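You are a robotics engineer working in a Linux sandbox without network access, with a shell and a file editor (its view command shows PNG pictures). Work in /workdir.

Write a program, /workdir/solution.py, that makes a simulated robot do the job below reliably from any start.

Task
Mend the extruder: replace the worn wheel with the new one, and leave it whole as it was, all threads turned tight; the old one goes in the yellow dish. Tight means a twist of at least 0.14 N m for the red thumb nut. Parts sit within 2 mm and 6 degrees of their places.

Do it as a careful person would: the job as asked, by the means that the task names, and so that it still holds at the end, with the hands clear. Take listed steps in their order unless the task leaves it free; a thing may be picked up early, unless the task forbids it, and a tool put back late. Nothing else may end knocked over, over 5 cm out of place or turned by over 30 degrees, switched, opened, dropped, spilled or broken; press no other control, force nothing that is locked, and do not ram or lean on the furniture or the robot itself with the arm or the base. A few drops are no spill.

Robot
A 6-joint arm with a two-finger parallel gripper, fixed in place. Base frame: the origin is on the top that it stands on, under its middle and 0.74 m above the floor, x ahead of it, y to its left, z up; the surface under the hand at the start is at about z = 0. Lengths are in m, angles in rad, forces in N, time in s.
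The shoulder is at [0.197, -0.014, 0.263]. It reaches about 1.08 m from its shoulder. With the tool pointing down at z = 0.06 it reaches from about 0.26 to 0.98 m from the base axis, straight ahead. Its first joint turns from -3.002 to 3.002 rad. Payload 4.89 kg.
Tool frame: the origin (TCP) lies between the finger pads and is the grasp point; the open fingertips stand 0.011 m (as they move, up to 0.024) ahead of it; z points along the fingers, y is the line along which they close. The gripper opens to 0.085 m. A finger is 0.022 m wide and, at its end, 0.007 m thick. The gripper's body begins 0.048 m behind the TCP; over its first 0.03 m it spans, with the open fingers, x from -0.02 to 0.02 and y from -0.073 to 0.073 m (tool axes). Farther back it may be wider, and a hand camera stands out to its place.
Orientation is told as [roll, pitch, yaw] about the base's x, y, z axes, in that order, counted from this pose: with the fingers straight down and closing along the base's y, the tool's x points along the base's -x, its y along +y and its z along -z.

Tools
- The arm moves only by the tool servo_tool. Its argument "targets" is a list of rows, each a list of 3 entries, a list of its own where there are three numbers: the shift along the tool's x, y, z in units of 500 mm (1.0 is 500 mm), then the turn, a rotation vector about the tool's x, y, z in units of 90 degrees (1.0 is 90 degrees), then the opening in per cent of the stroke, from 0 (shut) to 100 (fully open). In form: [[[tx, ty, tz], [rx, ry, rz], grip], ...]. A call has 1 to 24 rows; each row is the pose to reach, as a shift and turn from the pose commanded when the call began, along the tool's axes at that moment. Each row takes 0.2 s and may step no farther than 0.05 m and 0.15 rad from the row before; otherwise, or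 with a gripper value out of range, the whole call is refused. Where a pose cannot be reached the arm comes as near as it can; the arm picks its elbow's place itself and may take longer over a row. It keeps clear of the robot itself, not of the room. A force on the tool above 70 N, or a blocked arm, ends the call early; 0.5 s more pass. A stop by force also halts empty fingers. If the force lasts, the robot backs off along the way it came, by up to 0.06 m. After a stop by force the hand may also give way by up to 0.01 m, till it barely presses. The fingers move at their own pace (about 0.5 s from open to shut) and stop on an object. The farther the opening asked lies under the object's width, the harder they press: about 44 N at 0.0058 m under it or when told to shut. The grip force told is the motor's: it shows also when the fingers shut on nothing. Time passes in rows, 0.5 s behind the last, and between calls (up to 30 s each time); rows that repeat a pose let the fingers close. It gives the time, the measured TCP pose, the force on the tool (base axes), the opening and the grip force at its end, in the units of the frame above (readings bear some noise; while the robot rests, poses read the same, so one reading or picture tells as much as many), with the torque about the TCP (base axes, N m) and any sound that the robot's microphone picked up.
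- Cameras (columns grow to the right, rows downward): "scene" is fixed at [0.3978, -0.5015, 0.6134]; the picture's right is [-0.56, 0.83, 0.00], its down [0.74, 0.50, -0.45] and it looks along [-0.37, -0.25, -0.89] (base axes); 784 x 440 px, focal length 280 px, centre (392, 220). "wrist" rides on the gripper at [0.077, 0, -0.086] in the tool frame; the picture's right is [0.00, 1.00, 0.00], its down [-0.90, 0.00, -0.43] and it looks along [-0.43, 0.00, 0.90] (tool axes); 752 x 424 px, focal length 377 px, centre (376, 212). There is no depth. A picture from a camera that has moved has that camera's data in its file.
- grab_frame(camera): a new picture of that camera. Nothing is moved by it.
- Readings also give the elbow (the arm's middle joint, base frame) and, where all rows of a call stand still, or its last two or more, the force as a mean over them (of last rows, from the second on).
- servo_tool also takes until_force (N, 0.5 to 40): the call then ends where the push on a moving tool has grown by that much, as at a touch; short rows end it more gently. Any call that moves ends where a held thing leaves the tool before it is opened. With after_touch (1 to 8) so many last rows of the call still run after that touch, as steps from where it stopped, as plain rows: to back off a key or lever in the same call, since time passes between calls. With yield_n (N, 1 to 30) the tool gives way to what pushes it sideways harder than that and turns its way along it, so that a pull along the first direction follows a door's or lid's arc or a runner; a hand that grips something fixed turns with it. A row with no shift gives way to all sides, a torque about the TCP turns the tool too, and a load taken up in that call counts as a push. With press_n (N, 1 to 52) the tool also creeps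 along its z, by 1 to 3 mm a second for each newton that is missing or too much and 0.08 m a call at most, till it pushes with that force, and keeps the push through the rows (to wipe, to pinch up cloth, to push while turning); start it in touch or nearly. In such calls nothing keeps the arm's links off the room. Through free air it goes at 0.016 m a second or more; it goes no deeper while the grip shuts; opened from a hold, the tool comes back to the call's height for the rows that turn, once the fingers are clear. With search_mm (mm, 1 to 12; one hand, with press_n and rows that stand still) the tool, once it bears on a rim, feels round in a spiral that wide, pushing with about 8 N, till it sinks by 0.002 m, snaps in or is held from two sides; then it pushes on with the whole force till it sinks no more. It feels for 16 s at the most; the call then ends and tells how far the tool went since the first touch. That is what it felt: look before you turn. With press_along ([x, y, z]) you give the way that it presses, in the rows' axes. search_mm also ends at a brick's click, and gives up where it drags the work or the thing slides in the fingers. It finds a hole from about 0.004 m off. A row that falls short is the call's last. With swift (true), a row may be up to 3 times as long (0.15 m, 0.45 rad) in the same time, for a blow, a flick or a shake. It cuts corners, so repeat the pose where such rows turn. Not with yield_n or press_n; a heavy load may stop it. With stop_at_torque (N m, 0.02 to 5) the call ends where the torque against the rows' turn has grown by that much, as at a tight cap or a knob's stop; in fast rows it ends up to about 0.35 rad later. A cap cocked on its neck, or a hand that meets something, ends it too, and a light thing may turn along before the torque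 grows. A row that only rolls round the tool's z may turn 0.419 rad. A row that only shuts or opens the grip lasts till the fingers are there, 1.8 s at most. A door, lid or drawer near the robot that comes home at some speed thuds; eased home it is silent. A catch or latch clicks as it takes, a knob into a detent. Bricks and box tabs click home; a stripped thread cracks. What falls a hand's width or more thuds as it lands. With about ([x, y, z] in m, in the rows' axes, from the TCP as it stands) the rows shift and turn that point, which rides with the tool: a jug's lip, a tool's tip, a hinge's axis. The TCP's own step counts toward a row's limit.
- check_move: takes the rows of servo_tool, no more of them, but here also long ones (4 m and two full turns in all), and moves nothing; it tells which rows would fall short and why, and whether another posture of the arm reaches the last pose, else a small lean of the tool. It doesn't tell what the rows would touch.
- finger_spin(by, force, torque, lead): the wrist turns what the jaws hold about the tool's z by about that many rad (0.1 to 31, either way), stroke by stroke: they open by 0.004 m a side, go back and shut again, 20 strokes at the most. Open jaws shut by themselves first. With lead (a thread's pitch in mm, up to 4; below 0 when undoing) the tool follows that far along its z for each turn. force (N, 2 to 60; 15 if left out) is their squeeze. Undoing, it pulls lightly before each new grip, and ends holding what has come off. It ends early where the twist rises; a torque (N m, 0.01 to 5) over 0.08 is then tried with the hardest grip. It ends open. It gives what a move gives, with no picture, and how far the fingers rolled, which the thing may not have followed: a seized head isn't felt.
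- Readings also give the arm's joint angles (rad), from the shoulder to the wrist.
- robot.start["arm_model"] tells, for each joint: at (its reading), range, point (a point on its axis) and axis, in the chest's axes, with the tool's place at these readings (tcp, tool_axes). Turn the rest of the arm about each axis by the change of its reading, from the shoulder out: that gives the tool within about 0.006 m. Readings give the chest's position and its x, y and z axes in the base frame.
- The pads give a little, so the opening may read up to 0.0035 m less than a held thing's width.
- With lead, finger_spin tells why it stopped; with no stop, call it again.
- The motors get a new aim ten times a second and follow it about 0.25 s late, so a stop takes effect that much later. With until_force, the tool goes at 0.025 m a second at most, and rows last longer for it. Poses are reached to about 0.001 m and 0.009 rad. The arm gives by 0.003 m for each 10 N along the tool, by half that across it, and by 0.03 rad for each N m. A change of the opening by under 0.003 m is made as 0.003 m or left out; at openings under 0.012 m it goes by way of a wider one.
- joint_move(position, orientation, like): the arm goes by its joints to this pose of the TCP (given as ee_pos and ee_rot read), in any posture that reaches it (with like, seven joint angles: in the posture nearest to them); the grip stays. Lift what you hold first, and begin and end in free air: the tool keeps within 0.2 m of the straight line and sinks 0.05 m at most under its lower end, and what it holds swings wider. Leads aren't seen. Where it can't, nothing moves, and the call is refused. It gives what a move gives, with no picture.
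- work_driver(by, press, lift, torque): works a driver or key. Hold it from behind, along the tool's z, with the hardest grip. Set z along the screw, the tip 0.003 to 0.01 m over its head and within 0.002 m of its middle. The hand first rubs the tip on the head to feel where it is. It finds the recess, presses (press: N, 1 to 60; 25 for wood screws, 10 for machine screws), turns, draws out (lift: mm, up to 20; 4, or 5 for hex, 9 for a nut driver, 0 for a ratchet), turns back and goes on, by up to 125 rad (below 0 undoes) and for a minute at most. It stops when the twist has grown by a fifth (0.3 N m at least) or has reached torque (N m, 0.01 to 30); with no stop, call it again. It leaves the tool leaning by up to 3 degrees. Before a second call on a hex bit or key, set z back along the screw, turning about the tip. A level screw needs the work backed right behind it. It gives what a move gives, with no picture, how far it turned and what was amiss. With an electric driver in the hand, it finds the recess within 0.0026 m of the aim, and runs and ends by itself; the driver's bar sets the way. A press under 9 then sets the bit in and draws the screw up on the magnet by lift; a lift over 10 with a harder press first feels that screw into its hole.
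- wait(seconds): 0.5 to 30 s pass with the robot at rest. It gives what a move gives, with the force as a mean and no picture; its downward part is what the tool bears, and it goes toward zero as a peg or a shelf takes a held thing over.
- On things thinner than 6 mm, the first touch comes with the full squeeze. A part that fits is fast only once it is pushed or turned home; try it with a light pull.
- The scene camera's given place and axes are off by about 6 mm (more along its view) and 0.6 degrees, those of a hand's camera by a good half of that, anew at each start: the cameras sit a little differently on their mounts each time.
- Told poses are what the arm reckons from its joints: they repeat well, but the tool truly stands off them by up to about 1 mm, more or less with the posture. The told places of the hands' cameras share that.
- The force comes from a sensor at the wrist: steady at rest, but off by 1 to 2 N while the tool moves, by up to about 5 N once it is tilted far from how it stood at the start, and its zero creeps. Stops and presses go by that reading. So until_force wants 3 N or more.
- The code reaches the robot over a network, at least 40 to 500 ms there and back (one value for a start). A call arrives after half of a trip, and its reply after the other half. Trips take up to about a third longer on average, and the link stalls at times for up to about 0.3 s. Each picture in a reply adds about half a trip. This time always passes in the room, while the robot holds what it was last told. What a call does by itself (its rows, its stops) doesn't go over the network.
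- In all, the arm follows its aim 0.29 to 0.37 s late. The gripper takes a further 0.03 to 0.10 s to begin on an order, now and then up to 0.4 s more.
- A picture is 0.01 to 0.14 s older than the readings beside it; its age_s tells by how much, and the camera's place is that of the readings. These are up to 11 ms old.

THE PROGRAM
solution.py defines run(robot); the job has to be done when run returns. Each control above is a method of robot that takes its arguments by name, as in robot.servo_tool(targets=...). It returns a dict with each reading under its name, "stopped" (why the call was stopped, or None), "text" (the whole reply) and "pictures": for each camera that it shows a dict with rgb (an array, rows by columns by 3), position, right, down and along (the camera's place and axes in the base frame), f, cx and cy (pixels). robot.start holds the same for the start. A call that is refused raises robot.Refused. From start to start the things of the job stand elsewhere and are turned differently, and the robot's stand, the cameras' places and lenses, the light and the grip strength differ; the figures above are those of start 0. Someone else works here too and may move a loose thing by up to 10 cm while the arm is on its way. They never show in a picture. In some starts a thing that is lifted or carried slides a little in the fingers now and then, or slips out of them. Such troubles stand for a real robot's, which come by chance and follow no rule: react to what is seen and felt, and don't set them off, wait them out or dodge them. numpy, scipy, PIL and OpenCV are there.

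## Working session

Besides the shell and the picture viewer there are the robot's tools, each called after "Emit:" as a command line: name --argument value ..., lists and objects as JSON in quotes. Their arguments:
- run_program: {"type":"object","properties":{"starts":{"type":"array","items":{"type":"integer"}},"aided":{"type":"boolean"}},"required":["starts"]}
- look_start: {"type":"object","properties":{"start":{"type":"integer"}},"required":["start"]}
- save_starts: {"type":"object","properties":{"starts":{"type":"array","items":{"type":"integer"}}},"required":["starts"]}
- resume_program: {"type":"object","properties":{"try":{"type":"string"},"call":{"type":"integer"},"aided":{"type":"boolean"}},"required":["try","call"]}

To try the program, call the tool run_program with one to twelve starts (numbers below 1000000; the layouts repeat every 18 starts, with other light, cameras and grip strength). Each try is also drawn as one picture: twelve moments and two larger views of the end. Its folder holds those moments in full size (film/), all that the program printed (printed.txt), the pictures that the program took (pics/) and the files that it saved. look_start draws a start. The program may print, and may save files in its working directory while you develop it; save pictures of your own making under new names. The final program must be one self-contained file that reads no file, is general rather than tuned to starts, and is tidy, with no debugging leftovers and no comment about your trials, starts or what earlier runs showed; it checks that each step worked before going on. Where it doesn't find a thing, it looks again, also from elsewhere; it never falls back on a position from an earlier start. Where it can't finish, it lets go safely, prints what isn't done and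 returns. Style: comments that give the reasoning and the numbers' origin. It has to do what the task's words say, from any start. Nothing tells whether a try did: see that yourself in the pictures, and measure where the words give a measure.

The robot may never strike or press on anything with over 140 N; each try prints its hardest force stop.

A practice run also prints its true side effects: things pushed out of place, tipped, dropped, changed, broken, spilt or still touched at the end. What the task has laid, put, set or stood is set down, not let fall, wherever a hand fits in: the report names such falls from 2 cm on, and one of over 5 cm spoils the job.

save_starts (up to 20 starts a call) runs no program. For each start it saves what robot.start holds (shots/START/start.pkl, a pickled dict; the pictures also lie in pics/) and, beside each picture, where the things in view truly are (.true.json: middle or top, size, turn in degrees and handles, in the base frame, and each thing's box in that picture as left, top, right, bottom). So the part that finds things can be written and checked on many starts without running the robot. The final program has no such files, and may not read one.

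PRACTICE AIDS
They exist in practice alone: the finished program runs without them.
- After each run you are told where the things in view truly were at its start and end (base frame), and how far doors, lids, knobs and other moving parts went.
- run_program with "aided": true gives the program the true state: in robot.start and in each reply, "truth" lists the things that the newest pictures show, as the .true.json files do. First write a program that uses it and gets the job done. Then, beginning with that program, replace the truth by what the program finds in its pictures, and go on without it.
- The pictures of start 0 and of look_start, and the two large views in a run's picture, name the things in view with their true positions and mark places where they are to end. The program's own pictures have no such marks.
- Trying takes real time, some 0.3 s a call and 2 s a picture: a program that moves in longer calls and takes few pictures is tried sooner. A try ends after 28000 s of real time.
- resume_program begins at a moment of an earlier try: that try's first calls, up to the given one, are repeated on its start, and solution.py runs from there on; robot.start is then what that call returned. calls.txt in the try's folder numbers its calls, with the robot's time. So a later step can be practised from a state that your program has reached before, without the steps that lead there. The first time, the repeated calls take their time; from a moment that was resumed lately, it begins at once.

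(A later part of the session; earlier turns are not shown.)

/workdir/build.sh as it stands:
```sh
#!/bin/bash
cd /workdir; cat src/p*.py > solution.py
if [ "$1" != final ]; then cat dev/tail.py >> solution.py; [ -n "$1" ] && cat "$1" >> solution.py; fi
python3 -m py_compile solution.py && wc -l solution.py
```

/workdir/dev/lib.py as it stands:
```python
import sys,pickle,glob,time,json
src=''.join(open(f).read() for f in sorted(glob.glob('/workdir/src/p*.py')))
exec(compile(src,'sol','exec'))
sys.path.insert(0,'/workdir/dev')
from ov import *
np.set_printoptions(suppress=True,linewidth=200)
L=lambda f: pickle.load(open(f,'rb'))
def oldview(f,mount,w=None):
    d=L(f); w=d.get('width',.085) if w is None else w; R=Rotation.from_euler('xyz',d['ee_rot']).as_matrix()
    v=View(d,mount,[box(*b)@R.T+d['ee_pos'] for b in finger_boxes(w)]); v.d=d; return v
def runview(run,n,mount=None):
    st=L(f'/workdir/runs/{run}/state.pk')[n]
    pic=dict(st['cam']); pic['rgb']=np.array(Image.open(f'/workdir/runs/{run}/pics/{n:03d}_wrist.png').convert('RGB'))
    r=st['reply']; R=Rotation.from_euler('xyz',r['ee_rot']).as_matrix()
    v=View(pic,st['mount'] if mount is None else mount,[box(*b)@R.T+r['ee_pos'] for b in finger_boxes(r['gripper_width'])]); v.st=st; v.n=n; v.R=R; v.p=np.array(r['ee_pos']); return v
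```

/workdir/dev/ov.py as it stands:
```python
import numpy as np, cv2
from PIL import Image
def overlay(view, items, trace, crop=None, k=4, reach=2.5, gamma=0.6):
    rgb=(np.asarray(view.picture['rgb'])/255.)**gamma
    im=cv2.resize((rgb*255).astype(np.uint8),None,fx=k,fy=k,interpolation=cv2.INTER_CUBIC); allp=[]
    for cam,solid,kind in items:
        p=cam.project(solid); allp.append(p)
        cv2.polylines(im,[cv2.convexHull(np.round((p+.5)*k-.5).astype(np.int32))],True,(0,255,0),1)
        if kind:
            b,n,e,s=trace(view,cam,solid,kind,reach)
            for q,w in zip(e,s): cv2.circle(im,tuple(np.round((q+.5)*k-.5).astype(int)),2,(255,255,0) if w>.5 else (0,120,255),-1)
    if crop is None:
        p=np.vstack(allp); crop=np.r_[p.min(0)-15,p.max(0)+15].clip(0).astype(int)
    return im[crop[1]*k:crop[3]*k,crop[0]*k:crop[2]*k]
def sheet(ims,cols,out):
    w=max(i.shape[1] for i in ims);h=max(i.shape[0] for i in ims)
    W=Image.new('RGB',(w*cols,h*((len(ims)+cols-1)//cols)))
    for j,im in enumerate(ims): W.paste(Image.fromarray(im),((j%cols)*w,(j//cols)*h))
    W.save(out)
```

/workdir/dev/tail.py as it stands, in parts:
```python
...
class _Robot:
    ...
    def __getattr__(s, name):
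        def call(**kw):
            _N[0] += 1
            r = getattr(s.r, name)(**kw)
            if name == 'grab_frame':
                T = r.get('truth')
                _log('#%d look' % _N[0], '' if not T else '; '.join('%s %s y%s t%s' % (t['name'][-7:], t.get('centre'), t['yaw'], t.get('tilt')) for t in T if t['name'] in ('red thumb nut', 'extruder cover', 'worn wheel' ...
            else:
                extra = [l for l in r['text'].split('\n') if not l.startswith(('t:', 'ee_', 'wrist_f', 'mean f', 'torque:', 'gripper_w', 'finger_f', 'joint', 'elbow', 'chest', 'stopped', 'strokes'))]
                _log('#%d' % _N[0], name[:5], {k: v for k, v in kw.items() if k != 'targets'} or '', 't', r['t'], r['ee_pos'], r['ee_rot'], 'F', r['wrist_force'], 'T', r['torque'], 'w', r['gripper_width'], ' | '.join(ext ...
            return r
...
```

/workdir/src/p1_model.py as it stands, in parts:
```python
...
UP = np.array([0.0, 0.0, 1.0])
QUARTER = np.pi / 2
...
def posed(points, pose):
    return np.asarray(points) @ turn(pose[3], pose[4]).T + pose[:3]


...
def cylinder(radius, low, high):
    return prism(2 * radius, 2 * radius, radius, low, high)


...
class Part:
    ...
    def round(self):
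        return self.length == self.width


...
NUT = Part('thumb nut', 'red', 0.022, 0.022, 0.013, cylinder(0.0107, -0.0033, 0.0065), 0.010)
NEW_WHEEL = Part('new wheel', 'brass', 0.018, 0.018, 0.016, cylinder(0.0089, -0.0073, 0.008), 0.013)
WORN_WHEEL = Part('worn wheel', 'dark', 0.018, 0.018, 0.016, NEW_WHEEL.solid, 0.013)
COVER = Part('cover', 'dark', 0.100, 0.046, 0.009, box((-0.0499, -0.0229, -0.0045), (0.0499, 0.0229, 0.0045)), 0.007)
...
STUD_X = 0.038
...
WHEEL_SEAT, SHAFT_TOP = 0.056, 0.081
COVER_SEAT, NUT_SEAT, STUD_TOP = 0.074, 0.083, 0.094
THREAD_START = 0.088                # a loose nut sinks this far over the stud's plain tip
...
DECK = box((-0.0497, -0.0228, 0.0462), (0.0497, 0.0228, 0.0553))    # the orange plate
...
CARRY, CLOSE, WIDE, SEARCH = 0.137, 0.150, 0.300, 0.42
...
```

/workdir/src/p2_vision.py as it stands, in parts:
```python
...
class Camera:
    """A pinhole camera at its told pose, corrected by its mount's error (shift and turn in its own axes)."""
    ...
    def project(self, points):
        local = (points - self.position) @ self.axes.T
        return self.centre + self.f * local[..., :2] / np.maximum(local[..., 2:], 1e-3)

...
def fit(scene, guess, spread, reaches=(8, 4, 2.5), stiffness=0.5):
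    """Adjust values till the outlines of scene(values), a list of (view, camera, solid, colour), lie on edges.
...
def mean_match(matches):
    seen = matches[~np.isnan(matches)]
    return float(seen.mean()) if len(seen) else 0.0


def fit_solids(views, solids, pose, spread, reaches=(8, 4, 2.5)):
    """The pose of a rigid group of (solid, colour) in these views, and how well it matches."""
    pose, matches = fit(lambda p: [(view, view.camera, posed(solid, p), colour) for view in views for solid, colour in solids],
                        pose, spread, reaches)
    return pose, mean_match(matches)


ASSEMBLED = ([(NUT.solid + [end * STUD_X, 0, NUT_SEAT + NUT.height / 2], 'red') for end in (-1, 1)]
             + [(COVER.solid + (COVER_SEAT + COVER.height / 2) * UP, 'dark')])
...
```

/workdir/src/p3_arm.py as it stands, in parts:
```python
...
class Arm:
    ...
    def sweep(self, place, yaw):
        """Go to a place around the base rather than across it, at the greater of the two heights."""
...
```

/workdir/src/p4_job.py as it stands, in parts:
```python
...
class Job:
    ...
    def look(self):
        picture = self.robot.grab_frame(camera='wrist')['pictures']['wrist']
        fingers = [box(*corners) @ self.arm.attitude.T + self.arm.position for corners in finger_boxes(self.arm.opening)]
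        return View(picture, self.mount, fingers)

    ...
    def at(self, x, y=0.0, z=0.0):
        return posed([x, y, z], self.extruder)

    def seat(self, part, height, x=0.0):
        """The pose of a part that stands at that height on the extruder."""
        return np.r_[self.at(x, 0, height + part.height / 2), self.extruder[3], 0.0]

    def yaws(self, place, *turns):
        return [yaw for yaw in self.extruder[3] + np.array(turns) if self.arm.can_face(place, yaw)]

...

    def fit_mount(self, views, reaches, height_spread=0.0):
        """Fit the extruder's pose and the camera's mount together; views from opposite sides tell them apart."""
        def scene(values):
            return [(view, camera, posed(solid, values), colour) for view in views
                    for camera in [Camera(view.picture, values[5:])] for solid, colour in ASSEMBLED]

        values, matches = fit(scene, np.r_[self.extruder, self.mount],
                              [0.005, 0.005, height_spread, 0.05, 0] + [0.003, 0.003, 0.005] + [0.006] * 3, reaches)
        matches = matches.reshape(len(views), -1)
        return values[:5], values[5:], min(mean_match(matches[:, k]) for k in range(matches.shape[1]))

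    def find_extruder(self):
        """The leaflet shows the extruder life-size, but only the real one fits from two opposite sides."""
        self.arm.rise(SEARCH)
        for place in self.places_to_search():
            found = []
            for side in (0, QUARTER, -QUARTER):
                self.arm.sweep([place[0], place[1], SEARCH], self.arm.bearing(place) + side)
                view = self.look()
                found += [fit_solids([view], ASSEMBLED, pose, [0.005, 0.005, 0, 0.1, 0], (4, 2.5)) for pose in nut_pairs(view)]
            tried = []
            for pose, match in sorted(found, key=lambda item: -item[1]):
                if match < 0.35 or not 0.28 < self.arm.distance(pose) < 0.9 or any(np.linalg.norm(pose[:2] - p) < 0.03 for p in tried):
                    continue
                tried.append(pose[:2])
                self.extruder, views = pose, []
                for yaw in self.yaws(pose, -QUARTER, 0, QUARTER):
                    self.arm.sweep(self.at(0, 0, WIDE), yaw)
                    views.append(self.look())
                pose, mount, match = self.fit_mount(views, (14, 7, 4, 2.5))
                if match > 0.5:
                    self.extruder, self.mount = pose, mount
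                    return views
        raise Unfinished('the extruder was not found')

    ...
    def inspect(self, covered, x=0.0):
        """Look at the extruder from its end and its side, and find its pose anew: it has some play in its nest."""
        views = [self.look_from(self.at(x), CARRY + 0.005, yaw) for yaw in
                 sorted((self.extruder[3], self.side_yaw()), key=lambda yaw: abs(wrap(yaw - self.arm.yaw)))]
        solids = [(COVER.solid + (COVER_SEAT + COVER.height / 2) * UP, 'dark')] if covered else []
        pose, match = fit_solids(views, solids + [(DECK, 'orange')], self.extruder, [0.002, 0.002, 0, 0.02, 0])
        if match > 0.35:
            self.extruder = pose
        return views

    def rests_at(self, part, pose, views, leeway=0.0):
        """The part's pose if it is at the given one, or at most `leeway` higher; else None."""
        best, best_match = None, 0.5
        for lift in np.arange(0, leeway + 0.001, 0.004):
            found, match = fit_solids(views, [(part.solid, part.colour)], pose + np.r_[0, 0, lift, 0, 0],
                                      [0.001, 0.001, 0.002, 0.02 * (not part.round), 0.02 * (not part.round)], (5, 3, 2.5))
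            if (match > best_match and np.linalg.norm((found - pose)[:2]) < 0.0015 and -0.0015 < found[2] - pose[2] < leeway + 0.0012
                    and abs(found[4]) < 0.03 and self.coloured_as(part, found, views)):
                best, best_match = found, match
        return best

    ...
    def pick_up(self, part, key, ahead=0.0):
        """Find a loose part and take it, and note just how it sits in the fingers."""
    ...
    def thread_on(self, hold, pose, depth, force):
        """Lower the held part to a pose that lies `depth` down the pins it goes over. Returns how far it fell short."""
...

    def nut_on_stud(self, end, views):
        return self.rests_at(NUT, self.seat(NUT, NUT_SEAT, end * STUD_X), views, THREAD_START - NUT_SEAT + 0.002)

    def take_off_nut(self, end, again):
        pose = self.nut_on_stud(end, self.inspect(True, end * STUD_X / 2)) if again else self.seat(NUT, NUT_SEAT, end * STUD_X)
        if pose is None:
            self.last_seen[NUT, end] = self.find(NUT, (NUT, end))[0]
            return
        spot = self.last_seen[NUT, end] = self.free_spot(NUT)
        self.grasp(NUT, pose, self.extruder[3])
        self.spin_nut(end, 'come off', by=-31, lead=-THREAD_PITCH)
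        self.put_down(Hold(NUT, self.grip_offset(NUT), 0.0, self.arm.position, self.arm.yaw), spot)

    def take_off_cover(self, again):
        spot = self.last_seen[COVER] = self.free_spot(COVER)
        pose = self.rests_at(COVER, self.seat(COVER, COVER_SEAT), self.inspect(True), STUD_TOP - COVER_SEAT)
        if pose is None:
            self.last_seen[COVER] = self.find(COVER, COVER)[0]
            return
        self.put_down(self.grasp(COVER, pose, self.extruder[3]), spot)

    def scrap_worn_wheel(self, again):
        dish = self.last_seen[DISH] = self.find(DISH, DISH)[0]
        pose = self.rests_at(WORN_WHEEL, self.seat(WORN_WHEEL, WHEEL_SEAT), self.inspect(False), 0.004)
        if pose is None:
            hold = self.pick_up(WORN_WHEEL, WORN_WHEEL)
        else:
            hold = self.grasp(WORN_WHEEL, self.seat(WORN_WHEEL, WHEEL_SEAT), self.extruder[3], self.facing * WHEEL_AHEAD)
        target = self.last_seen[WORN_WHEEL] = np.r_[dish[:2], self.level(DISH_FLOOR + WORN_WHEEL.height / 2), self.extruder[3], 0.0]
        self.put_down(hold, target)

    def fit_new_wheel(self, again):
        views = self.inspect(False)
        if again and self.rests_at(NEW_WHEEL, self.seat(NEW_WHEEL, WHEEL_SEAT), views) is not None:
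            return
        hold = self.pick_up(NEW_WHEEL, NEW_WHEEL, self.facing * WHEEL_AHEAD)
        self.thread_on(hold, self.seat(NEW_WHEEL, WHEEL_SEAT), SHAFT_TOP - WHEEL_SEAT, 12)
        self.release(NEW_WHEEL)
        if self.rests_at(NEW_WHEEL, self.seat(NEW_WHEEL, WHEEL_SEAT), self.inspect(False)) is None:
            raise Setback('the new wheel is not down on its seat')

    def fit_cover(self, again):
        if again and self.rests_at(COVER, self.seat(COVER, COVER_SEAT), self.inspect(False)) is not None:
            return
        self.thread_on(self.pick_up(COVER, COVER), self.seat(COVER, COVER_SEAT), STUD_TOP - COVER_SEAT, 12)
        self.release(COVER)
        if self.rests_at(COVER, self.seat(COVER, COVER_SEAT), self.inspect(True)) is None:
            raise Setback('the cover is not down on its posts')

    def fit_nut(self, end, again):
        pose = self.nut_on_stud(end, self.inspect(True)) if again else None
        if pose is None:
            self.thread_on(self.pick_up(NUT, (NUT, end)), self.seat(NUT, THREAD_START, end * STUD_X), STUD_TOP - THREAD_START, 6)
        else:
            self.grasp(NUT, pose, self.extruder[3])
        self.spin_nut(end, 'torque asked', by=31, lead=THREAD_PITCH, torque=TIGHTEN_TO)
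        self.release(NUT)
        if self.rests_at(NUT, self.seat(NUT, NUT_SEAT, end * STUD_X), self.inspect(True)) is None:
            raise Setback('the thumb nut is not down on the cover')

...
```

```bash
cd /workdir && cat > /tmp/t.py <<'EOF'
exec(open('/workdir/dev/lib.py').read())
import os
def rv(run,n,mount):
    # picture files are numbered by the call that returned them
    return runview(run,n,mount)
print(sorted(os.listdir('runs/015_start2/pics'))[12:44:2])
print(open('runs/015_start2/calls.txt').read()[:900])
EOF
python3 /tmp/t.py
```

```text
['013_wrist.json', '017_wrist.json', '019_wrist.json', '022_wrist.json', '028_wrist.json', '031_wrist.json', '033_wrist.json', '037_wrist.json', '064_wrist.json', '086_wrist.json', '088_wrist.json', '090_wrist.json', '106_wrist.json', '109_wrist.json', '111_wrist.json', '113_wrist.json']
1 1.6 s servo_tool
2 1.8 s grab_frame
3 2.2 s grab_frame
4 4.5 s servo_tool
5 6.5 s servo_tool
6 6.8 s grab_frame
7 10.6 s servo_tool
8 10.8 s grab_frame
9 16.4 s servo_tool
10 18.1 s servo_tool
11 18.3 s grab_frame
12 20.2 s servo_tool
13 21.9 s servo_tool
14 22.2 s grab_frame
15 25.9 s servo_tool
16 26.2 s grab_frame
17 30.0 s servo_tool
18 30.2 s grab_frame
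19 32.4 s servo_tool
20 34.3 s servo_tool
21 38.0 s servo_tool
22 39.5 s servo_tool
23 39.8 s grab_frame
24 43.7 s servo_tool
25 44.0 s grab_frame
26 47.9 s servo_tool
27 48.1 s grab_frame
28 55.0 s servo_tool
29 56.8 s servo_tool
30 57.1 s grab_frame
31 60.9 s servo_tool
32 62.0 s servo_tool
33 63.2 s servo_tool
34 64.5 s servo_tool
35 67.1 s servo_tool
36 68.3 s servo_tool
37 134.3 s finger_spin
38 135.4 s servo_tool
39 210.5 s finger_spin
40 211.5 s servo_tool
41 256.2 s finger_spin
42 257.5 s servo_tool
43 263.1 s servo_tool
44
```

```bash
cd /workdir && python3 - <<'EOF'
p='dev/lib.py'; s=open(p).read()
s=s.replace("""    st=L(f'/workdir/runs/{run}/state.pk')[n]
    pic=dict(st['cam']); pic['rgb']=np.array(Image.open(f'/workdir/runs/{run}/pics/{n:03d}_wrist.png').convert('RGB'))""",
"""    S=L(f'/workdir/runs/{run}/state.pk'); st=S[n]
    pic=dict(st['cam']); pic['rgb']=np.array(Image.open(picfile(run,n)).convert('RGB'))""")
s+='''
def picfile(run,n):
    S=L(f'/workdir/runs/{run}/state.pk'); fs=sorted(glob.glob(f'/workdir/runs/{run}/pics/*_wrist.png'),key=lambda f:int(f.split('/')[-1].split('_')[0]))
    return fs[1:][sorted(S).index(n)]
'''
open(p,'w').write(s)
EOF
cat > /tmp/t.py <<'EOF'
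exec(open('/workdir/dev/lib.py').read())
for run,wide,close,z,truth in (('015_start2',(14,16,18),(23,25,27),0.0088,(0.524,0.099,0.785)),('015_start6',(13,15,17),(22,24,26),0.0086,(.25,-.49,-1.5708))):
    S=L(f'runs/{run}/state.pk'); print(run,len(S),len(glob.glob(f'runs/{run}/pics/*_wrist.png')))
    for stiff in (0.5,2,4,8):
        ex=S[wide[0]]['extruder'].copy(); mount=np.zeros(6)
        for ns,reaches in ((wide,(14,7,4,2.5)),(close+wide,(12,6,3,2.5))):
            views=[runview(run,n,np.zeros(6)) for n in ns]
            def scene(values):
                return [(view, camera, posed(solid, values), colour) for view in views for camera in [Camera(view.picture, values[5:])] for solid, colour in ASSEMBLED]
            t=time.time()
            v,m=fit(scene,np.r_[ex,mount],[0.005, 0.005, 0, 0.05, 0] + [0.003, 0.003, 0.005] + [0.006] * 3,reaches,stiff)
            ex,mount=v[:5],v[5:]; ex[2]=z
            print(stiff,np.round(v,4),round(mean_match(m),3),round(time.time()-t,1))
EOF
python3 /tmp/t.py
```

```text
015_start2 79 80
0.5 [ 0.5239  0.0991  0.0088  0.7853  0.     -0.0012 -0.0016 -0.0015  0.0085 -0.0005  0.0002] 0.785 0.2
0.5 [ 0.5238  0.0991  0.0088  0.7774  0.     -0.0004 -0.     -0.001   0.0032  0.0033 -0.0069] 0.82 0.4
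2 [ 0.5239  0.0991  0.0088  0.7852  0.     -0.0008  0.0004 -0.0011  0.002   0.0007  0.0001] 0.792 0.2
2 [ 0.5238  0.0991  0.0088  0.7842  0.     -0.0009 -0.     -0.001   0.0031  0.0003 -0.0007] 0.817 0.4
4 [ 0.5239  0.0991  0.0088  0.7853  0.     -0.0007  0.0006 -0.0009  0.0012  0.0008  0.0002] 0.797 0.2
4 [ 0.5238  0.0991  0.0088  0.7847  0.     -0.0009  0.     -0.001   0.0029  0.0002 -0.0003] 0.818 0.4
8 [ 0.5239  0.0991  0.0088  0.7852  0.     -0.0007  0.0006 -0.0005  0.0009  0.0008  0.0002] 0.785 0.2
8 [ 0.5238  0.0991  0.0088  0.7851  0.     -0.0009  0.0002 -0.0008  0.0021  0.0003 -0.0002] 0.829 0.4
015_start6 45 46
0.5 [ 0.2502 -0.4903  0.0086 -1.5731  0.      0.0018 -0.0027 -0.0009  0.0113  0.0033  0.0024] 0.75 0.2
0.5 [ 0.2504 -0.4901  0.0086 -1.5734  0.      0.0026  0.0006 -0.0015  0.0008  0.0054  0.0023] 0.799 0.4
2 [ 0.2502 -0.4903  0.0086 -1.5744  0.      0.0007  0.0001 -0.0005  0.0021 -0.0001  0.0002] 0.745 0.2
2 [ 0.2504 -0.4901  0.0086 -1.5727  0.      0.0025  0.0006 -0.0015  0.0008  0.0047  0.003 ] 0.796 0.3
4 [ 0.2502 -0.4903  0.0086 -1.5747  0.      0.0005  0.0004 -0.0003  0.001  -0.0005 -0.    ] 0.737 0.2
4 [ 0.2504 -0.4901  0.0086 -1.5729  0.      0.0023  0.0006 -0.0015  0.0008  0.0039  0.0026] 0.791 0.3
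8 [ 0.2502 -0.4903  0.0086 -1.5748  0.      0.0005  0.0005 -0.0001  0.0007 -0.0005 -0.0001] 0.734 0.2
8 [ 0.2503 -0.4901  0.0086 -1.5735  0.      0.0019  0.0006 -0.0015  0.0009  0.002   0.0016] 0.787 0.3
```

```bash
cd /workdir && grep -n "< inspect" runs/015_start6/log.txt; cat > /tmp/t.py <<'EOF'
exec(open('/workdir/dev/lib.py').read())
import re
run='015_start6'
ns=[int(x) for l in open(f'runs/{run}/log.txt') if '< inspect' in l for x in re.findall(r'V(\d+)',l)]
print(ns)
ims=[]
for n in ns[:12]:
    v=runview(run,n); c=v.camera.project(posed([0,0,0.07],v.st['extruder'])).astype(int)
    im=np.asarray(v.picture['rgb'])[max(c[1]-130,0):c[1]+130,c[0]-160:c[0]+160]
    ims.append(cv2.resize(im,None,fx=1.3,fy=1.3,interpolation=cv2.INTER_CUBIC))
sheet(ims,4,'/tmp/a.png')
EOF
python3 /tmp/t.py
```

```text
111: < inspect (V63, V65)
152: < inspect (V81, V83)
182: < inspect (V99, V101)
231: < inspect (V122, V124)
287: < inspect (V148, V150)
342: < inspect (V176, V178)
391: < inspect (V200, V202)
[63, 65, 81, 83, 99, 101, 122, 124, 148, 150, 176, 178, 200, 202]
```

View /tmp/a.png

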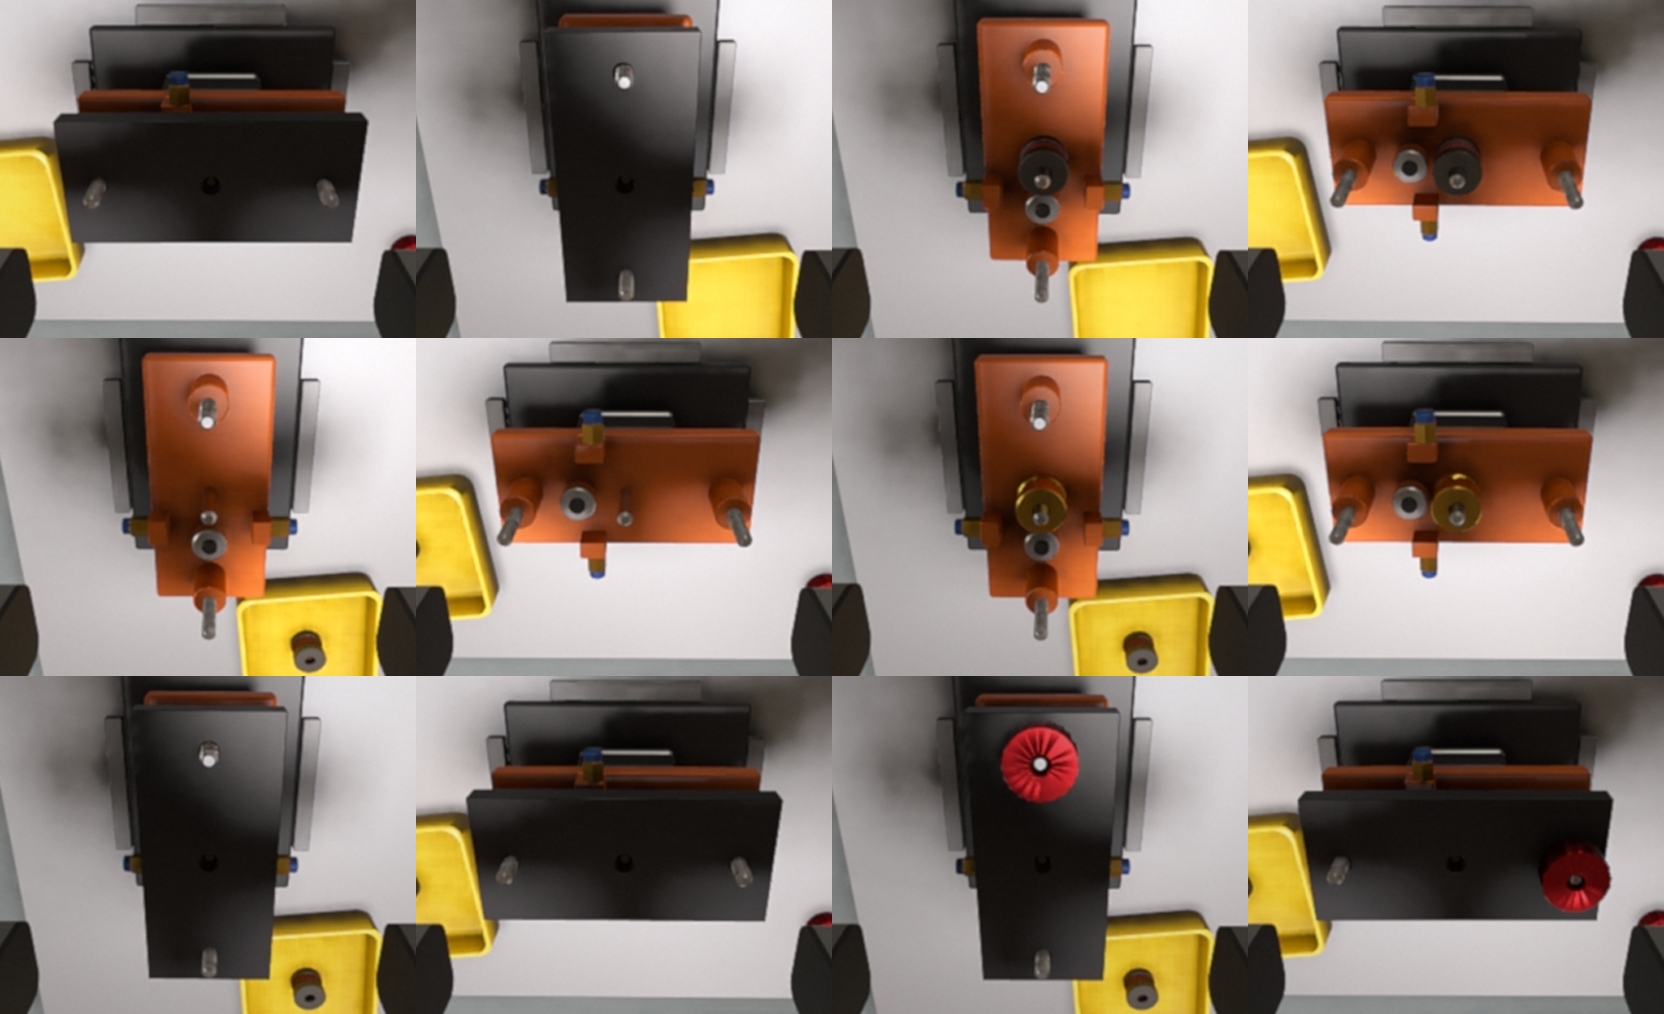

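```bash
cd /workdir && grep -n "  extruder" runs/015_start6/log.txt; cat > /tmp/t.py <<'EOF'
exec(open('/workdir/dev/lib.py').read())
import re
CS=(COVER.solid + (COVER_SEAT + COVER.height / 2) * UP, 'dark')
STUDS=[(cylinder(0.0024, NUT_SEAT, STUD_TOP) + [end*STUD_X,0,0], 'steel') for end in (-1,1)]
for run,mount,ex0 in (('015_start6',None,None),('015_start2',np.array([-0.0009,-0.,-0.001,0.0031,0.0003,-0.0007]),np.array([0.5238,0.0991,0.0088,0.7842,0]))):
  lines=open(f'runs/{run}/log.txt').read().split('\n'); cov=None
  for l in lines:
    if '> inspect' in l: cov='True' in l
    if '< inspect' in l:
        vs=[runview(run,int(x),mount) for x in re.findall(r'V(\d+)',l)]; ex=vs[0].st['extruder'] if ex0 is None else ex0
        out=[]
        for solids in ([[CS],STUDS,[CS]+STUDS] if cov else [[(DECK,'orange')]]):
            p,m=fit_solids(vs,solids,ex,[0.002,0.002,0,0.02,0]); out.append('%.4f %.4f %.4f m%.2f'%(p[0],p[1],p[3],m))
        print(run,vs[0].n,cov,' | '.join(out))
EOF
python3 /tmp/t.py
```

```text
54:  extruder [0.2504 -0.4901 0.0086 -1.5735 0.0000] facing 1
112:   extruder [0.2502 -0.4894 0.0086 -1.5691 0.0000] facing 1
153:   extruder [0.2503 -0.4894 0.0086 -1.5724 0.0000] facing 1
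183:   extruder [0.2505 -0.4893 0.0086 -1.5717 0.0000] facing 1
232:   extruder [0.2503 -0.4894 0.0086 -1.5717 0.0000] facing 1
288:   extruder [0.2502 -0.4895 0.0086 -1.5735 0.0000] facing 1
343:   extruder [0.2505 -0.4898 0.0086 -1.5709 0.0000] facing 1
392:   extruder [0.2500 -0.4905 0.0086 -1.5640 0.0000] facing 1
015_start6 63 True 0.2502 -0.4894 -1.5671 m0.81 | 0.2503 -0.4893 -1.5689 m0.75 | 0.2502 -0.4894 -1.5674 m0.75
015_start6 81 False 0.2503 -0.4894 -1.5724 m0.85
015_start6 99 False 0.2505 -0.4893 -1.5717 m0.86
015_start6 122 False 0.2503 -0.4894 -1.5717 m0.83
015_start6 148 True 0.2503 -0.4896 -1.5733 m0.75 | 0.2503 -0.4894 -1.5735 m0.71 | 0.2503 -0.4895 -1.5734 m0.72
015_start6 176 True 0.2506 -0.4898 -1.5710 m0.71 | 0.2500 -0.4900 -1.5639 m0.59 | 0.2505 -0.4899 -1.5711 m0.56
015_start6 200 True 0.2500 -0.4906 -1.5639 m0.72 | 0.2493 -0.4903 -1.5612 m0.30 | 0.2500 -0.4906 -1.5644 m0.37
015_start2 71 True 0.5227 0.0989 0.7876 m0.88 | 0.5228 0.0989 0.7848 m0.95 | 0.5227 0.0989 0.7868 m0.91
015_start2 92 False 0.5229 0.0989 0.7806 m0.86
015_start2 107 False 0.5230 0.0987 0.7802 m0.80
015_start2 142 False 0.5230 0.0986 0.7802 m0.82
015_start2 165 True 0.5231 0.0987 0.7608 m0.87 | 0.5232 0.0986 0.7787 m0.98 | 0.5231 0.0987 0.7637 m0.77
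015_start2 190 True 0.5230 0.0988 0.7616 m0.89 | 0.5231 0.0988 0.7791 m0.92 | 0.5230 0.0988 0.7637 m0.74
015_start2 215 True 0.5228 0.0987 0.7621 m0.88 | 0.5229 0.0988 0.7776 m0.92 | 0.5228 0.0987 0.7651 m0.80
015_start2 239 True 0.5230 0.0986 0.7615 m0.89 | 0.5232 0.0986 0.7778 m0.91 | 0.5230 0.0986 0.7632 m0.77
015_start2 267 True 0.5236 0.0980 0.7870 m0.85 | 0.5238 0.0980 0.8038 m0.59 | 0.5236 0.0980 0.7882 m0.61
015_start2 272 True 0.5236 0.0979 0.7871 m0.87 | 0.5239 0.0981 0.8050 m0.62 | 0.5236 0.0979 0.7880 m0.60
015_start2 284 True 0.5234 0.0987 0.7704 m0.89 | 0.5238 0.0988 0.7888 m0.65 | 0.5234 0.0987 0.7712 m0.62
015_start2 289 True 0.5232 0.0987 0.7704 m0.86 | 0.5235 0.0987 0.7901 m0.64 | 0.5232 0.0987 0.7714 m0.63
015_start2 303 True 0.5238 0.0983 0.7541 m0.84 | 0.5240 0.0983 0.7716 m0.61 | 0.5237 0.0983 0.7549 m0.60
015_start2 333 True 0.5250 0.0983 0.7785 m0.78 | 0.5248 0.0982 0.7894 m0.31 | 0.5250 0.0983 0.7791 m0.45
015_start2 338 True 0.5251 0.0984 0.7773 m0.79 | 0.5244 0.0984 0.7821 m0.25 | 0.5251 0.0984 0.7779 m0.43
015_start2 350 True 0.5244 0.0977 0.7779 m0.78 | 0.5248 0.0976 0.7885 m0.32 | 0.5244 0.0977 0.7781 m0.44
```

```bash
cd /workdir && python3 - <<'EOF'
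p='src/p4_job.py'; s=open(p).read()
def rep(a,b,n=1):
    global s
    assert s.count(a)>=1,a
    s=s.replace(a,b)
rep("def fit_mount(self, views, reaches, height_spread=0.0):","def fit_mount(self, views, reaches):")
rep("[0.005, 0.005, height_spread, 0.05, 0] + [0.003, 0.003, 0.005] + [0.006] * 3, reaches)","[0.005, 0.005, 0, 0.05, 0] + [0.003, 0.003, 0.005] + [0.006] * 3, reaches, stiffness=2)")
rep("""                for yaw in self.yaws(pose, -QUARTER, 0, QUARTER):
                    self.arm.sweep(self.at(0, 0, WIDE), yaw)
                    views.append(self.look())
""","""                for x, side in ((0.10, -QUARTER), (0.05, 0), (0, QUARTER)):
                    for yaw in self.yaws(self.at(x), side):
                        self.arm.sweep(self.at(x, 0, WIDE), yaw)
                        views.append(self.look())
""")
rep("""        solids = [(COVER.solid + (COVER_SEAT + COVER.height / 2) * UP, 'dark')] if covered else []
        pose, match = fit_solids(views, solids + [(DECK, 'orange')], self.extruder, [0.002, 0.002, 0, 0.02, 0])
        if match > 0.35:
            self.extruder = pose
        return views
""","""        pose, match = fit_solids(views, ASSEMBLED[2:] if covered else [(DECK, 'orange')], self.extruder, [0.002, 0.002, 0, 0.02, 0])
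        if match > 0.5:
            self.extruder = pose
        return views

    def seated(self, part, height, x=0.0, leeway=0.0):
        views = self.inspect(part in (NUT, COVER))
        return self.rests_at(part, self.seat(part, height, x), views, leeway)
""")
rep("np.linalg.norm((found - pose)[:2]) < 0.0015 and","np.linalg.norm((found - pose)[:2]) < 0.0025 and")
rep("""    def nut_on_stud(self, end, views):
        return self.rests_at(NUT, self.seat(NUT, NUT_SEAT, end * STUD_X), views, THREAD_START - NUT_SEAT + 0.002)
""","""    def nut_on_stud(self, end):
        return self.seated(NUT, NUT_SEAT, end * STUD_X, THREAD_START - NUT_SEAT + 0.002)
""")
rep("pose = self.nut_on_stud(end, self.inspect(True, end * STUD_X / 2)) if again else self.seat(NUT, NUT_SEAT, end * STUD_X)","pose = self.nut_on_stud(end)")
rep("pose = self.rests_at(COVER, self.seat(COVER, COVER_SEAT), self.inspect(True), STUD_TOP - COVER_SEAT)","pose = self.seated(COVER, COVER_SEAT, leeway=STUD_TOP - COVER_SEAT)")
rep("pose = self.rests_at(WORN_WHEEL, self.seat(WORN_WHEEL, WHEEL_SEAT), self.inspect(False), 0.004)","pose = self.seated(WORN_WHEEL, WHEEL_SEAT, leeway=0.004)")
rep("""        views = self.inspect(False)
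        if again and self.rests_at(NEW_WHEEL, self.seat(NEW_WHEEL, WHEEL_SEAT), views) is not None:
""","""        if self.seated(NEW_WHEEL, WHEEL_SEAT) is not None:
""")
rep("if self.rests_at(NEW_WHEEL, self.seat(NEW_WHEEL, WHEEL_SEAT), self.inspect(False)) is None:","if self.seated(NEW_WHEEL, WHEEL_SEAT) is None:")
rep("if again and self.rests_at(COVER, self.seat(COVER, COVER_SEAT), self.inspect(False)) is not None:\n            return\n","if again and self.seated(COVER, COVER_SEAT) is not None:\n            return\n        if again:\n            self.inspect(False)\n")
rep("if self.rests_at(COVER, self.seat(COVER, COVER_SEAT), self.inspect(True)) is None:","if self.seated(COVER, COVER_SEAT) is None:")
rep("""        pose = self.nut_on_stud(end, self.inspect(True)) if again else None
        if pose is None:
            self.thread_on(self.pick_up(NUT, (NUT, end)), self.seat(NUT, THREAD_START, end * STUD_X), STUD_TOP - THREAD_START, 6)
""","""        views = self.inspect(True)
        pose = self.rests_at(NUT, self.seat(NUT, NUT_SEAT, end * STUD_X), views, THREAD_START - NUT_SEAT + 0.002)
        if pose is None:
            pose = self.seat(NUT, THREAD_START, end * STUD_X)
            stud, match = fit_solids(views, [(cylinder(0.0024, NUT_SEAT, STUD_TOP), 'steel')], np.r_[self.at(end * STUD_X), 0, 0], [0.001, 0.001, 0, 0, 0], (4, 2.5))
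            if match > 0.5:
                pose[:2] = stud[:2]
            self.thread_on(self.pick_up(NUT, (NUT, end)), pose, STUD_TOP - THREAD_START, 6)
""")
rep("if self.rests_at(NUT, self.seat(NUT, NUT_SEAT, end * STUD_X), self.inspect(True)) is None:","if self.seated(NUT, NUT_SEAT, end * STUD_X) is None:")
open(p,'w').write(s)
p='dev/tail.py'; s=open(p).read()
rep("' | '.join(extra)[:260])","' | '.join(extra)[:160], '' if not r.get('stopped') else 'STOP ' + ('touch' if 'changed by as much' in r['stopped'] else r['stopped'][:90]))")
open(p,'w').write(s)
EOF
./build.sh
```

```text
1030 solution.py
```

Emit:
run_program --starts '[0,5,1,9,15,16,3,17]' --aided true

```text
start 0: the program ran to its end; ended at 1144 s after 271 calls; force stops 0; side effects: none; picture: runs/016_start0/film.png
truly, at the start (base frame, m): new wheel middle [0.33, -0.337, 0.017], turned -132.0 degrees; extruder cover middle [0.25, -0.49, 0.087], turned -90.0 degrees; red thumb nut middle [0.25, -0.452, 0.098], turned -90.0 degrees; red thumb nut middle [0.25, -0.528, 0.098], turned -90.0 degrees; feed scrap top [0.275, -0.64, 0.013], turned -90.0 degrees; extruder middle [0.25, -0.49, 0.056], turned -90.0 degrees; repair jig plate middle [0.265, -0.49, 0.01], turned -90.0 degrees; yellow dish middle [0.275, -0.64, 0.02], turned -90.0 degrees
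truly, at the end (base frame, m): extruder cover middle [0.25, -0.49, 0.087], turned -91.0 degrees; red thumb nut middle [0.251, -0.452, 0.098], turned -103.0 degrees; red thumb nut middle [0.249, -0.528, 0.098], turned -119.0 degrees; worn wheel middle [0.275, -0.64, 0.021], turned -90.0 degrees; feed scrap top [0.275, -0.64, 0.013], turned -90.0 degrees; extruder leaflet middle [0.535, -0.438, 0.133], turned -96.0 degrees; extruder middle [0.25, -0.49, 0.056], turned -91.0 degrees
Trying again: the fingers missed the cover.
Trying again: the cover slid in the fingers.
Done: the new wheel is in, the cover is on, both nuts are tight and the worn wheel is in the dish.

start 5: the program ran to its end; ended at 1180 s after 291 calls; force stops 0; side effects: none; picture: runs/016_start5/film.png
truly, at the start (base frame, m): new wheel middle [0.261, -0.21, 0.017], turned -12.0 degrees; extruder cover middle [0.39, -0.3, 0.087], turned 0.0 degrees; red thumb nut middle [0.352, -0.3, 0.098], turned 0.0 degrees; red thumb nut middle [0.428, -0.3, 0.098], turned 0.0 degrees; feed scrap top [0.338, -0.197, 0.013], turned 161.0 degrees; extruder leaflet middle [0.372, -0.012, 0.133], turned 6.0 degrees
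truly, at the end (base frame, m): extruder cover middle [0.39, -0.302, 0.087], turned -180.0 degrees; red thumb nut middle [0.352, -0.301, 0.098], turned 27.0 degrees; red thumb nut middle [0.428, -0.301, 0.098], turned 94.0 degrees; worn wheel middle [0.338, -0.197, 0.021], turned 0.0 degrees; feed scrap top [0.338, -0.197, 0.013], turned 161.0 degrees; extruder leaflet middle [0.381, -0.038, 0.133], turned 9.0 degrees; extruder middle [0.39, -0.301, 0.056], turned 0.0 degrees; yellow dish middle [0.338, -0.197, 0.02], turned 161.0 degrees
Trying again: the thumb nut slipped out of the fingers.
Trying again: the thumb nut slid in the fingers.
Trying again: the thumb nut slid in the fingers.
Done: the new wheel is in, the cover is on, both nuts are tight and the worn wheel is in the dish.

start 1: the program ran to its end; ended at 1046 s after 223 calls; force stops 0; side effects: none; picture: runs/016_start1/film.png
truly, at the start (base frame, m): new wheel middle [0.322, 0.127, 0.017], turned 165.0 degrees; extruder cover middle [0.453, 0.17, 0.087], turned 45.0 degrees; red thumb nut middle [0.426, 0.143, 0.098], turned 45.0 degrees; red thumb nut middle [0.479, 0.197, 0.098], turned 45.0 degrees; feed scrap top [0.541, 0.294, 0.013], turned 45.0 degrees
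truly, at the end (base frame, m): extruder cover middle [0.453, 0.169, 0.087], turned 46.0 degrees; red thumb nut middle [0.426, 0.142, 0.098], turned 28.0 degrees; red thumb nut middle [0.479, 0.196, 0.098], turned -135.0 degrees; worn wheel middle [0.54, 0.294, 0.021], turned 52.0 degrees; feed scrap top [0.541, 0.294, 0.013], turned 45.0 degrees; extruder leaflet middle [0.202, 0.334, 0.133], turned 41.0 degrees; yellow dish middle [0.541, 0.294, 0.02], turned 45.0 degrees; extruder middle [0.452, 0.169, 0.056], turned 45.0 degrees
Trying again: the new wheel is not down on its seat.
Done: the new wheel is in, the cover is on, both nuts are tight and the worn wheel is in the dish.

start 9: the program ran to its end; ended at 972 s after 246 calls; force stops 0; side effects: none; picture: runs/016_start9/film.png
truly, at the start (base frame, m): new wheel middle [0.385, 0.045, 0.017], turned 18.0 degrees; extruder cover middle [0.523, 0.17, 0.087], turned 45.0 degrees; red thumb nut middle [0.496, 0.143, 0.098], turned 45.0 degrees; red thumb nut middle [0.55, 0.197, 0.098], turned 45.0 degrees; feed scrap top [0.612, 0.294, 0.013], turned 45.0 degrees; extruder middle [0.523, 0.17, 0.056], turned 45.0 degrees; repair jig plate middle [0.513, 0.18, 0.01], turned 45.0 degrees; yellow dish middle [0.612, 0.294, 0.02], turned 45.0 degrees
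truly, at the end (base frame, m): new wheel middle [0.385, 0.045, 0.017], turned 18.0 degrees; extruder cover middle [0.714, 0.303, 0.014], turned 46.0 degrees; red thumb nut middle [0.382, 0.156, 0.016], turned 139.0 degrees; red thumb nut middle [0.658, 0.233, 0.016], turned -45.0 degrees; worn wheel middle [0.523, 0.169, 0.073], turned 45.0 degrees; feed scrap top [0.612, 0.294, 0.013], turned 45.0 degrees; extruder leaflet middle [0.303, 0.361, 0.133], turned 39.0 degrees; extruder middle [0.522, 0.17, 0.056], turned 45.0 degrees; yellow dish middle [0.612, 0.294, 0.02], turned 45.0 degrees; repair jig plate middle [0.513, 0.18, 0.01], turned 45.0 degrees
Trying again: the worn wheel was not found.
Trying again: the worn wheel was not found.
Trying again: the worn wheel was not found.
Trying again: the worn wheel was not found.
Trying again: the worn wheel was not found.
Trying again: the worn wheel was not found.
Stopped: 6 tries failed. Not done: put the worn wheel in the dish, fit the new wheel, fit the cover, screw on the first nut, screw on the second nut.

start 15: the program ran to its end; ended at 737 s after 195 calls; force stops 0; side effects: none; picture: runs/016_start15/film.png
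truly, at the start (base frame, m): new wheel middle [0.339, 0.016, 0.017], turned -21.0 degrees; extruder cover middle [0.523, 0.099, 0.087], turned 45.0 degrees; red thumb nut middle [0.496, 0.072, 0.098], turned 45.0 degrees; red thumb nut middle [0.55, 0.126, 0.098], turned 45.0 degrees; feed scrap top [0.596, 0.212, 0.013], turned -125.0 degrees; extruder leaflet middle [0.331, 0.343, 0.133], turned 43.0 degrees; yellow dish middle [0.596, 0.212, 0.02], turned -125.0 degrees; extruder middle [0.523, 0.099, 0.056], turned 45.0 degrees; repair jig plate middle [0.513, 0.11, 0.01], turned 45.0 degrees
truly, at the end (base frame, m): new wheel middle [0.339, 0.016, 0.017], turned -21.0 degrees; extruder cover middle [0.66, 0.303, 0.014], turned 135.0 degrees; red thumb nut middle [0.701, 0.218, 0.016], turned 42.0 degrees; red thumb nut middle [0.658, 0.161, 0.016], turned -47.0 degrees; worn wheel middle [0.597, 0.211, 0.021], turned 44.0 degrees; feed scrap top [0.596, 0.212, 0.013], turned -125.0 degrees; extruder leaflet middle [0.331, 0.343, 0.133], turned 43.0 degrees; extruder middle [0.523, 0.098, 0.056], turned 45.0 degrees; yellow dish middle [0.596, 0.212, 0.02], turned -125.0 degrees; repair jig plate middle [0.513, 0.11, 0.01], turned 45.0 degrees
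Trying again: the fingers missed the new wheel.
Trying again: the fingers missed the new wheel.
Trying again: the fingers missed the new wheel.
Trying again: the fingers missed the new wheel.
Trying again: the fingers missed the new wheel.
Trying again: the fingers missed the new wheel.
Stopped: 6 tries failed. Not done: fit the new wheel, fit the cover, screw on the first nut, screw on the second nut.

start 16: the program ran to its end; ended at 1047 s after 222 calls; force stops 0; side effects: none; picture: runs/016_start16/film.png
truly, at the start (base frame, m): new wheel middle [0.329, 0.168, 0.017], turned 47.0 degrees; extruder cover middle [0.453, 0.17, 0.087], turned 45.0 degrees; red thumb nut middle [0.426, 0.143, 0.098], turned 45.0 degrees; red thumb nut middle [0.479, 0.197, 0.098], turned 45.0 degrees; feed scrap top [0.541, 0.293, 0.013], turned 45.0 degrees; yellow dish middle [0.541, 0.293, 0.02], turned 45.0 degrees; extruder middle [0.453, 0.17, 0.056], turned 45.0 degrees; extruder leaflet middle [0.272, 0.387, 0.133], turned 54.0 degrees; repair jig plate middle [0.442, 0.18, 0.01], turned 45.0 degrees
truly, at the end (base frame, m): extruder cover middle [0.452, 0.169, 0.087], turned 44.0 degrees; red thumb nut middle [0.425, 0.143, 0.098], turned 11.0 degrees; red thumb nut middle [0.48, 0.196, 0.098], turned -111.0 degrees; worn wheel middle [0.541, 0.294, 0.021], turned 46.0 degrees; feed scrap top [0.541, 0.293, 0.013], turned 45.0 degrees; extruder leaflet middle [0.272, 0.387, 0.133], turned 54.0 degrees; yellow dish middle [0.541, 0.293, 0.02], turned 45.0 degrees; extruder middle [0.452, 0.169, 0.056], turned 44.0 degrees
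Trying again: the new wheel is not down on its seat.
Done: the new wheel is in, the cover is on, both nuts are tight and the worn wheel is in the dish.

start 3: the program ran to its end; ended at 60 s after 29 calls; force stops 0; side effects: none; picture: runs/016_start3/film.png
truly, at the start (base frame, m): new wheel middle [0.502, 0.188, 0.017], turned 73.0 degrees; extruder cover middle [0.453, 0.099, 0.087], turned 45.0 degrees; red thumb nut middle [0.426, 0.072, 0.098], turned 45.0 degrees; red thumb nut middle [0.479, 0.126, 0.098], turned 45.0 degrees; feed scrap top [0.365, 0.151, 0.013], turned -44.0 degrees; extruder middle [0.453, 0.099, 0.056], turned 45.0 degrees; repair jig plate middle [0.442, 0.11, 0.01], turned 45.0 degrees
truly, at the end (base frame, m): new wheel middle [0.502, 0.188, 0.017], turned 73.0 degrees; extruder cover middle [0.45, 0.102, 0.091], turned 45.0 degrees; red thumb nut middle [0.422, 0.076, 0.102], turned 45.0 degrees; red thumb nut middle [0.476, 0.13, 0.102], turned 45.0 degrees; feed scrap top [0.365, 0.151, 0.013], turned -44.0 degrees; extruder leaflet middle [0.313, 0.364, 0.133], turned 54.0 degrees; extruder middle [0.452, 0.1, 0.059], turned 45.0 degrees; yellow dish middle [0.365, 0.151, 0.02], turned -44.0 degrees
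Stopped: the extruder does not look as it should. Not done: take off the first nut, take off the second nut, take off the cover, put the worn wheel in the dish, fit the new wheel, fit the cover, screw on the first nut, screw on the second nut.

start 17: the program ran to its end; ended at 1101 s after 260 calls; force stops 0; side effects: none; picture: runs/016_start17/film.png
truly, at the start (base frame, m): new wheel middle [0.421, 0.17, 0.017], turned 143.0 degrees; extruder cover middle [0.559, 0.134, 0.087], turned 45.0 degrees; red thumb nut middle [0.532, 0.108, 0.098], turned 45.0 degrees; red thumb nut middle [0.585, 0.161, 0.098], turned 45.0 degrees; feed scrap top [0.647, 0.258, 0.013], turned 45.0 degrees; extruder leaflet middle [0.335, 0.301, 0.133], turned 40.0 degrees
truly, at the end (base frame, m): extruder cover middle [0.559, 0.134, 0.087], turned 45.0 degrees; red thumb nut middle [0.531, 0.107, 0.098], turned 32.0 degrees; red thumb nut middle [0.585, 0.161, 0.098], turned 3.0 degrees; worn wheel middle [0.647, 0.259, 0.021], turned 45.0 degrees; feed scrap top [0.647, 0.258, 0.013], turned 45.0 degrees; extruder leaflet middle [0.335, 0.301, 0.133], turned 40.0 degrees; extruder middle [0.558, 0.134, 0.056], turned 45.0 degrees; yellow dish middle [0.647, 0.258, 0.02], turned 45.0 degrees
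Trying again: the cover slipped out of the fingers.
Trying again: something is in the way of the fingers at the cover.
Done: the new wheel is in, the cover is on, both nuts are tight and the worn wheel is in the dish.
```

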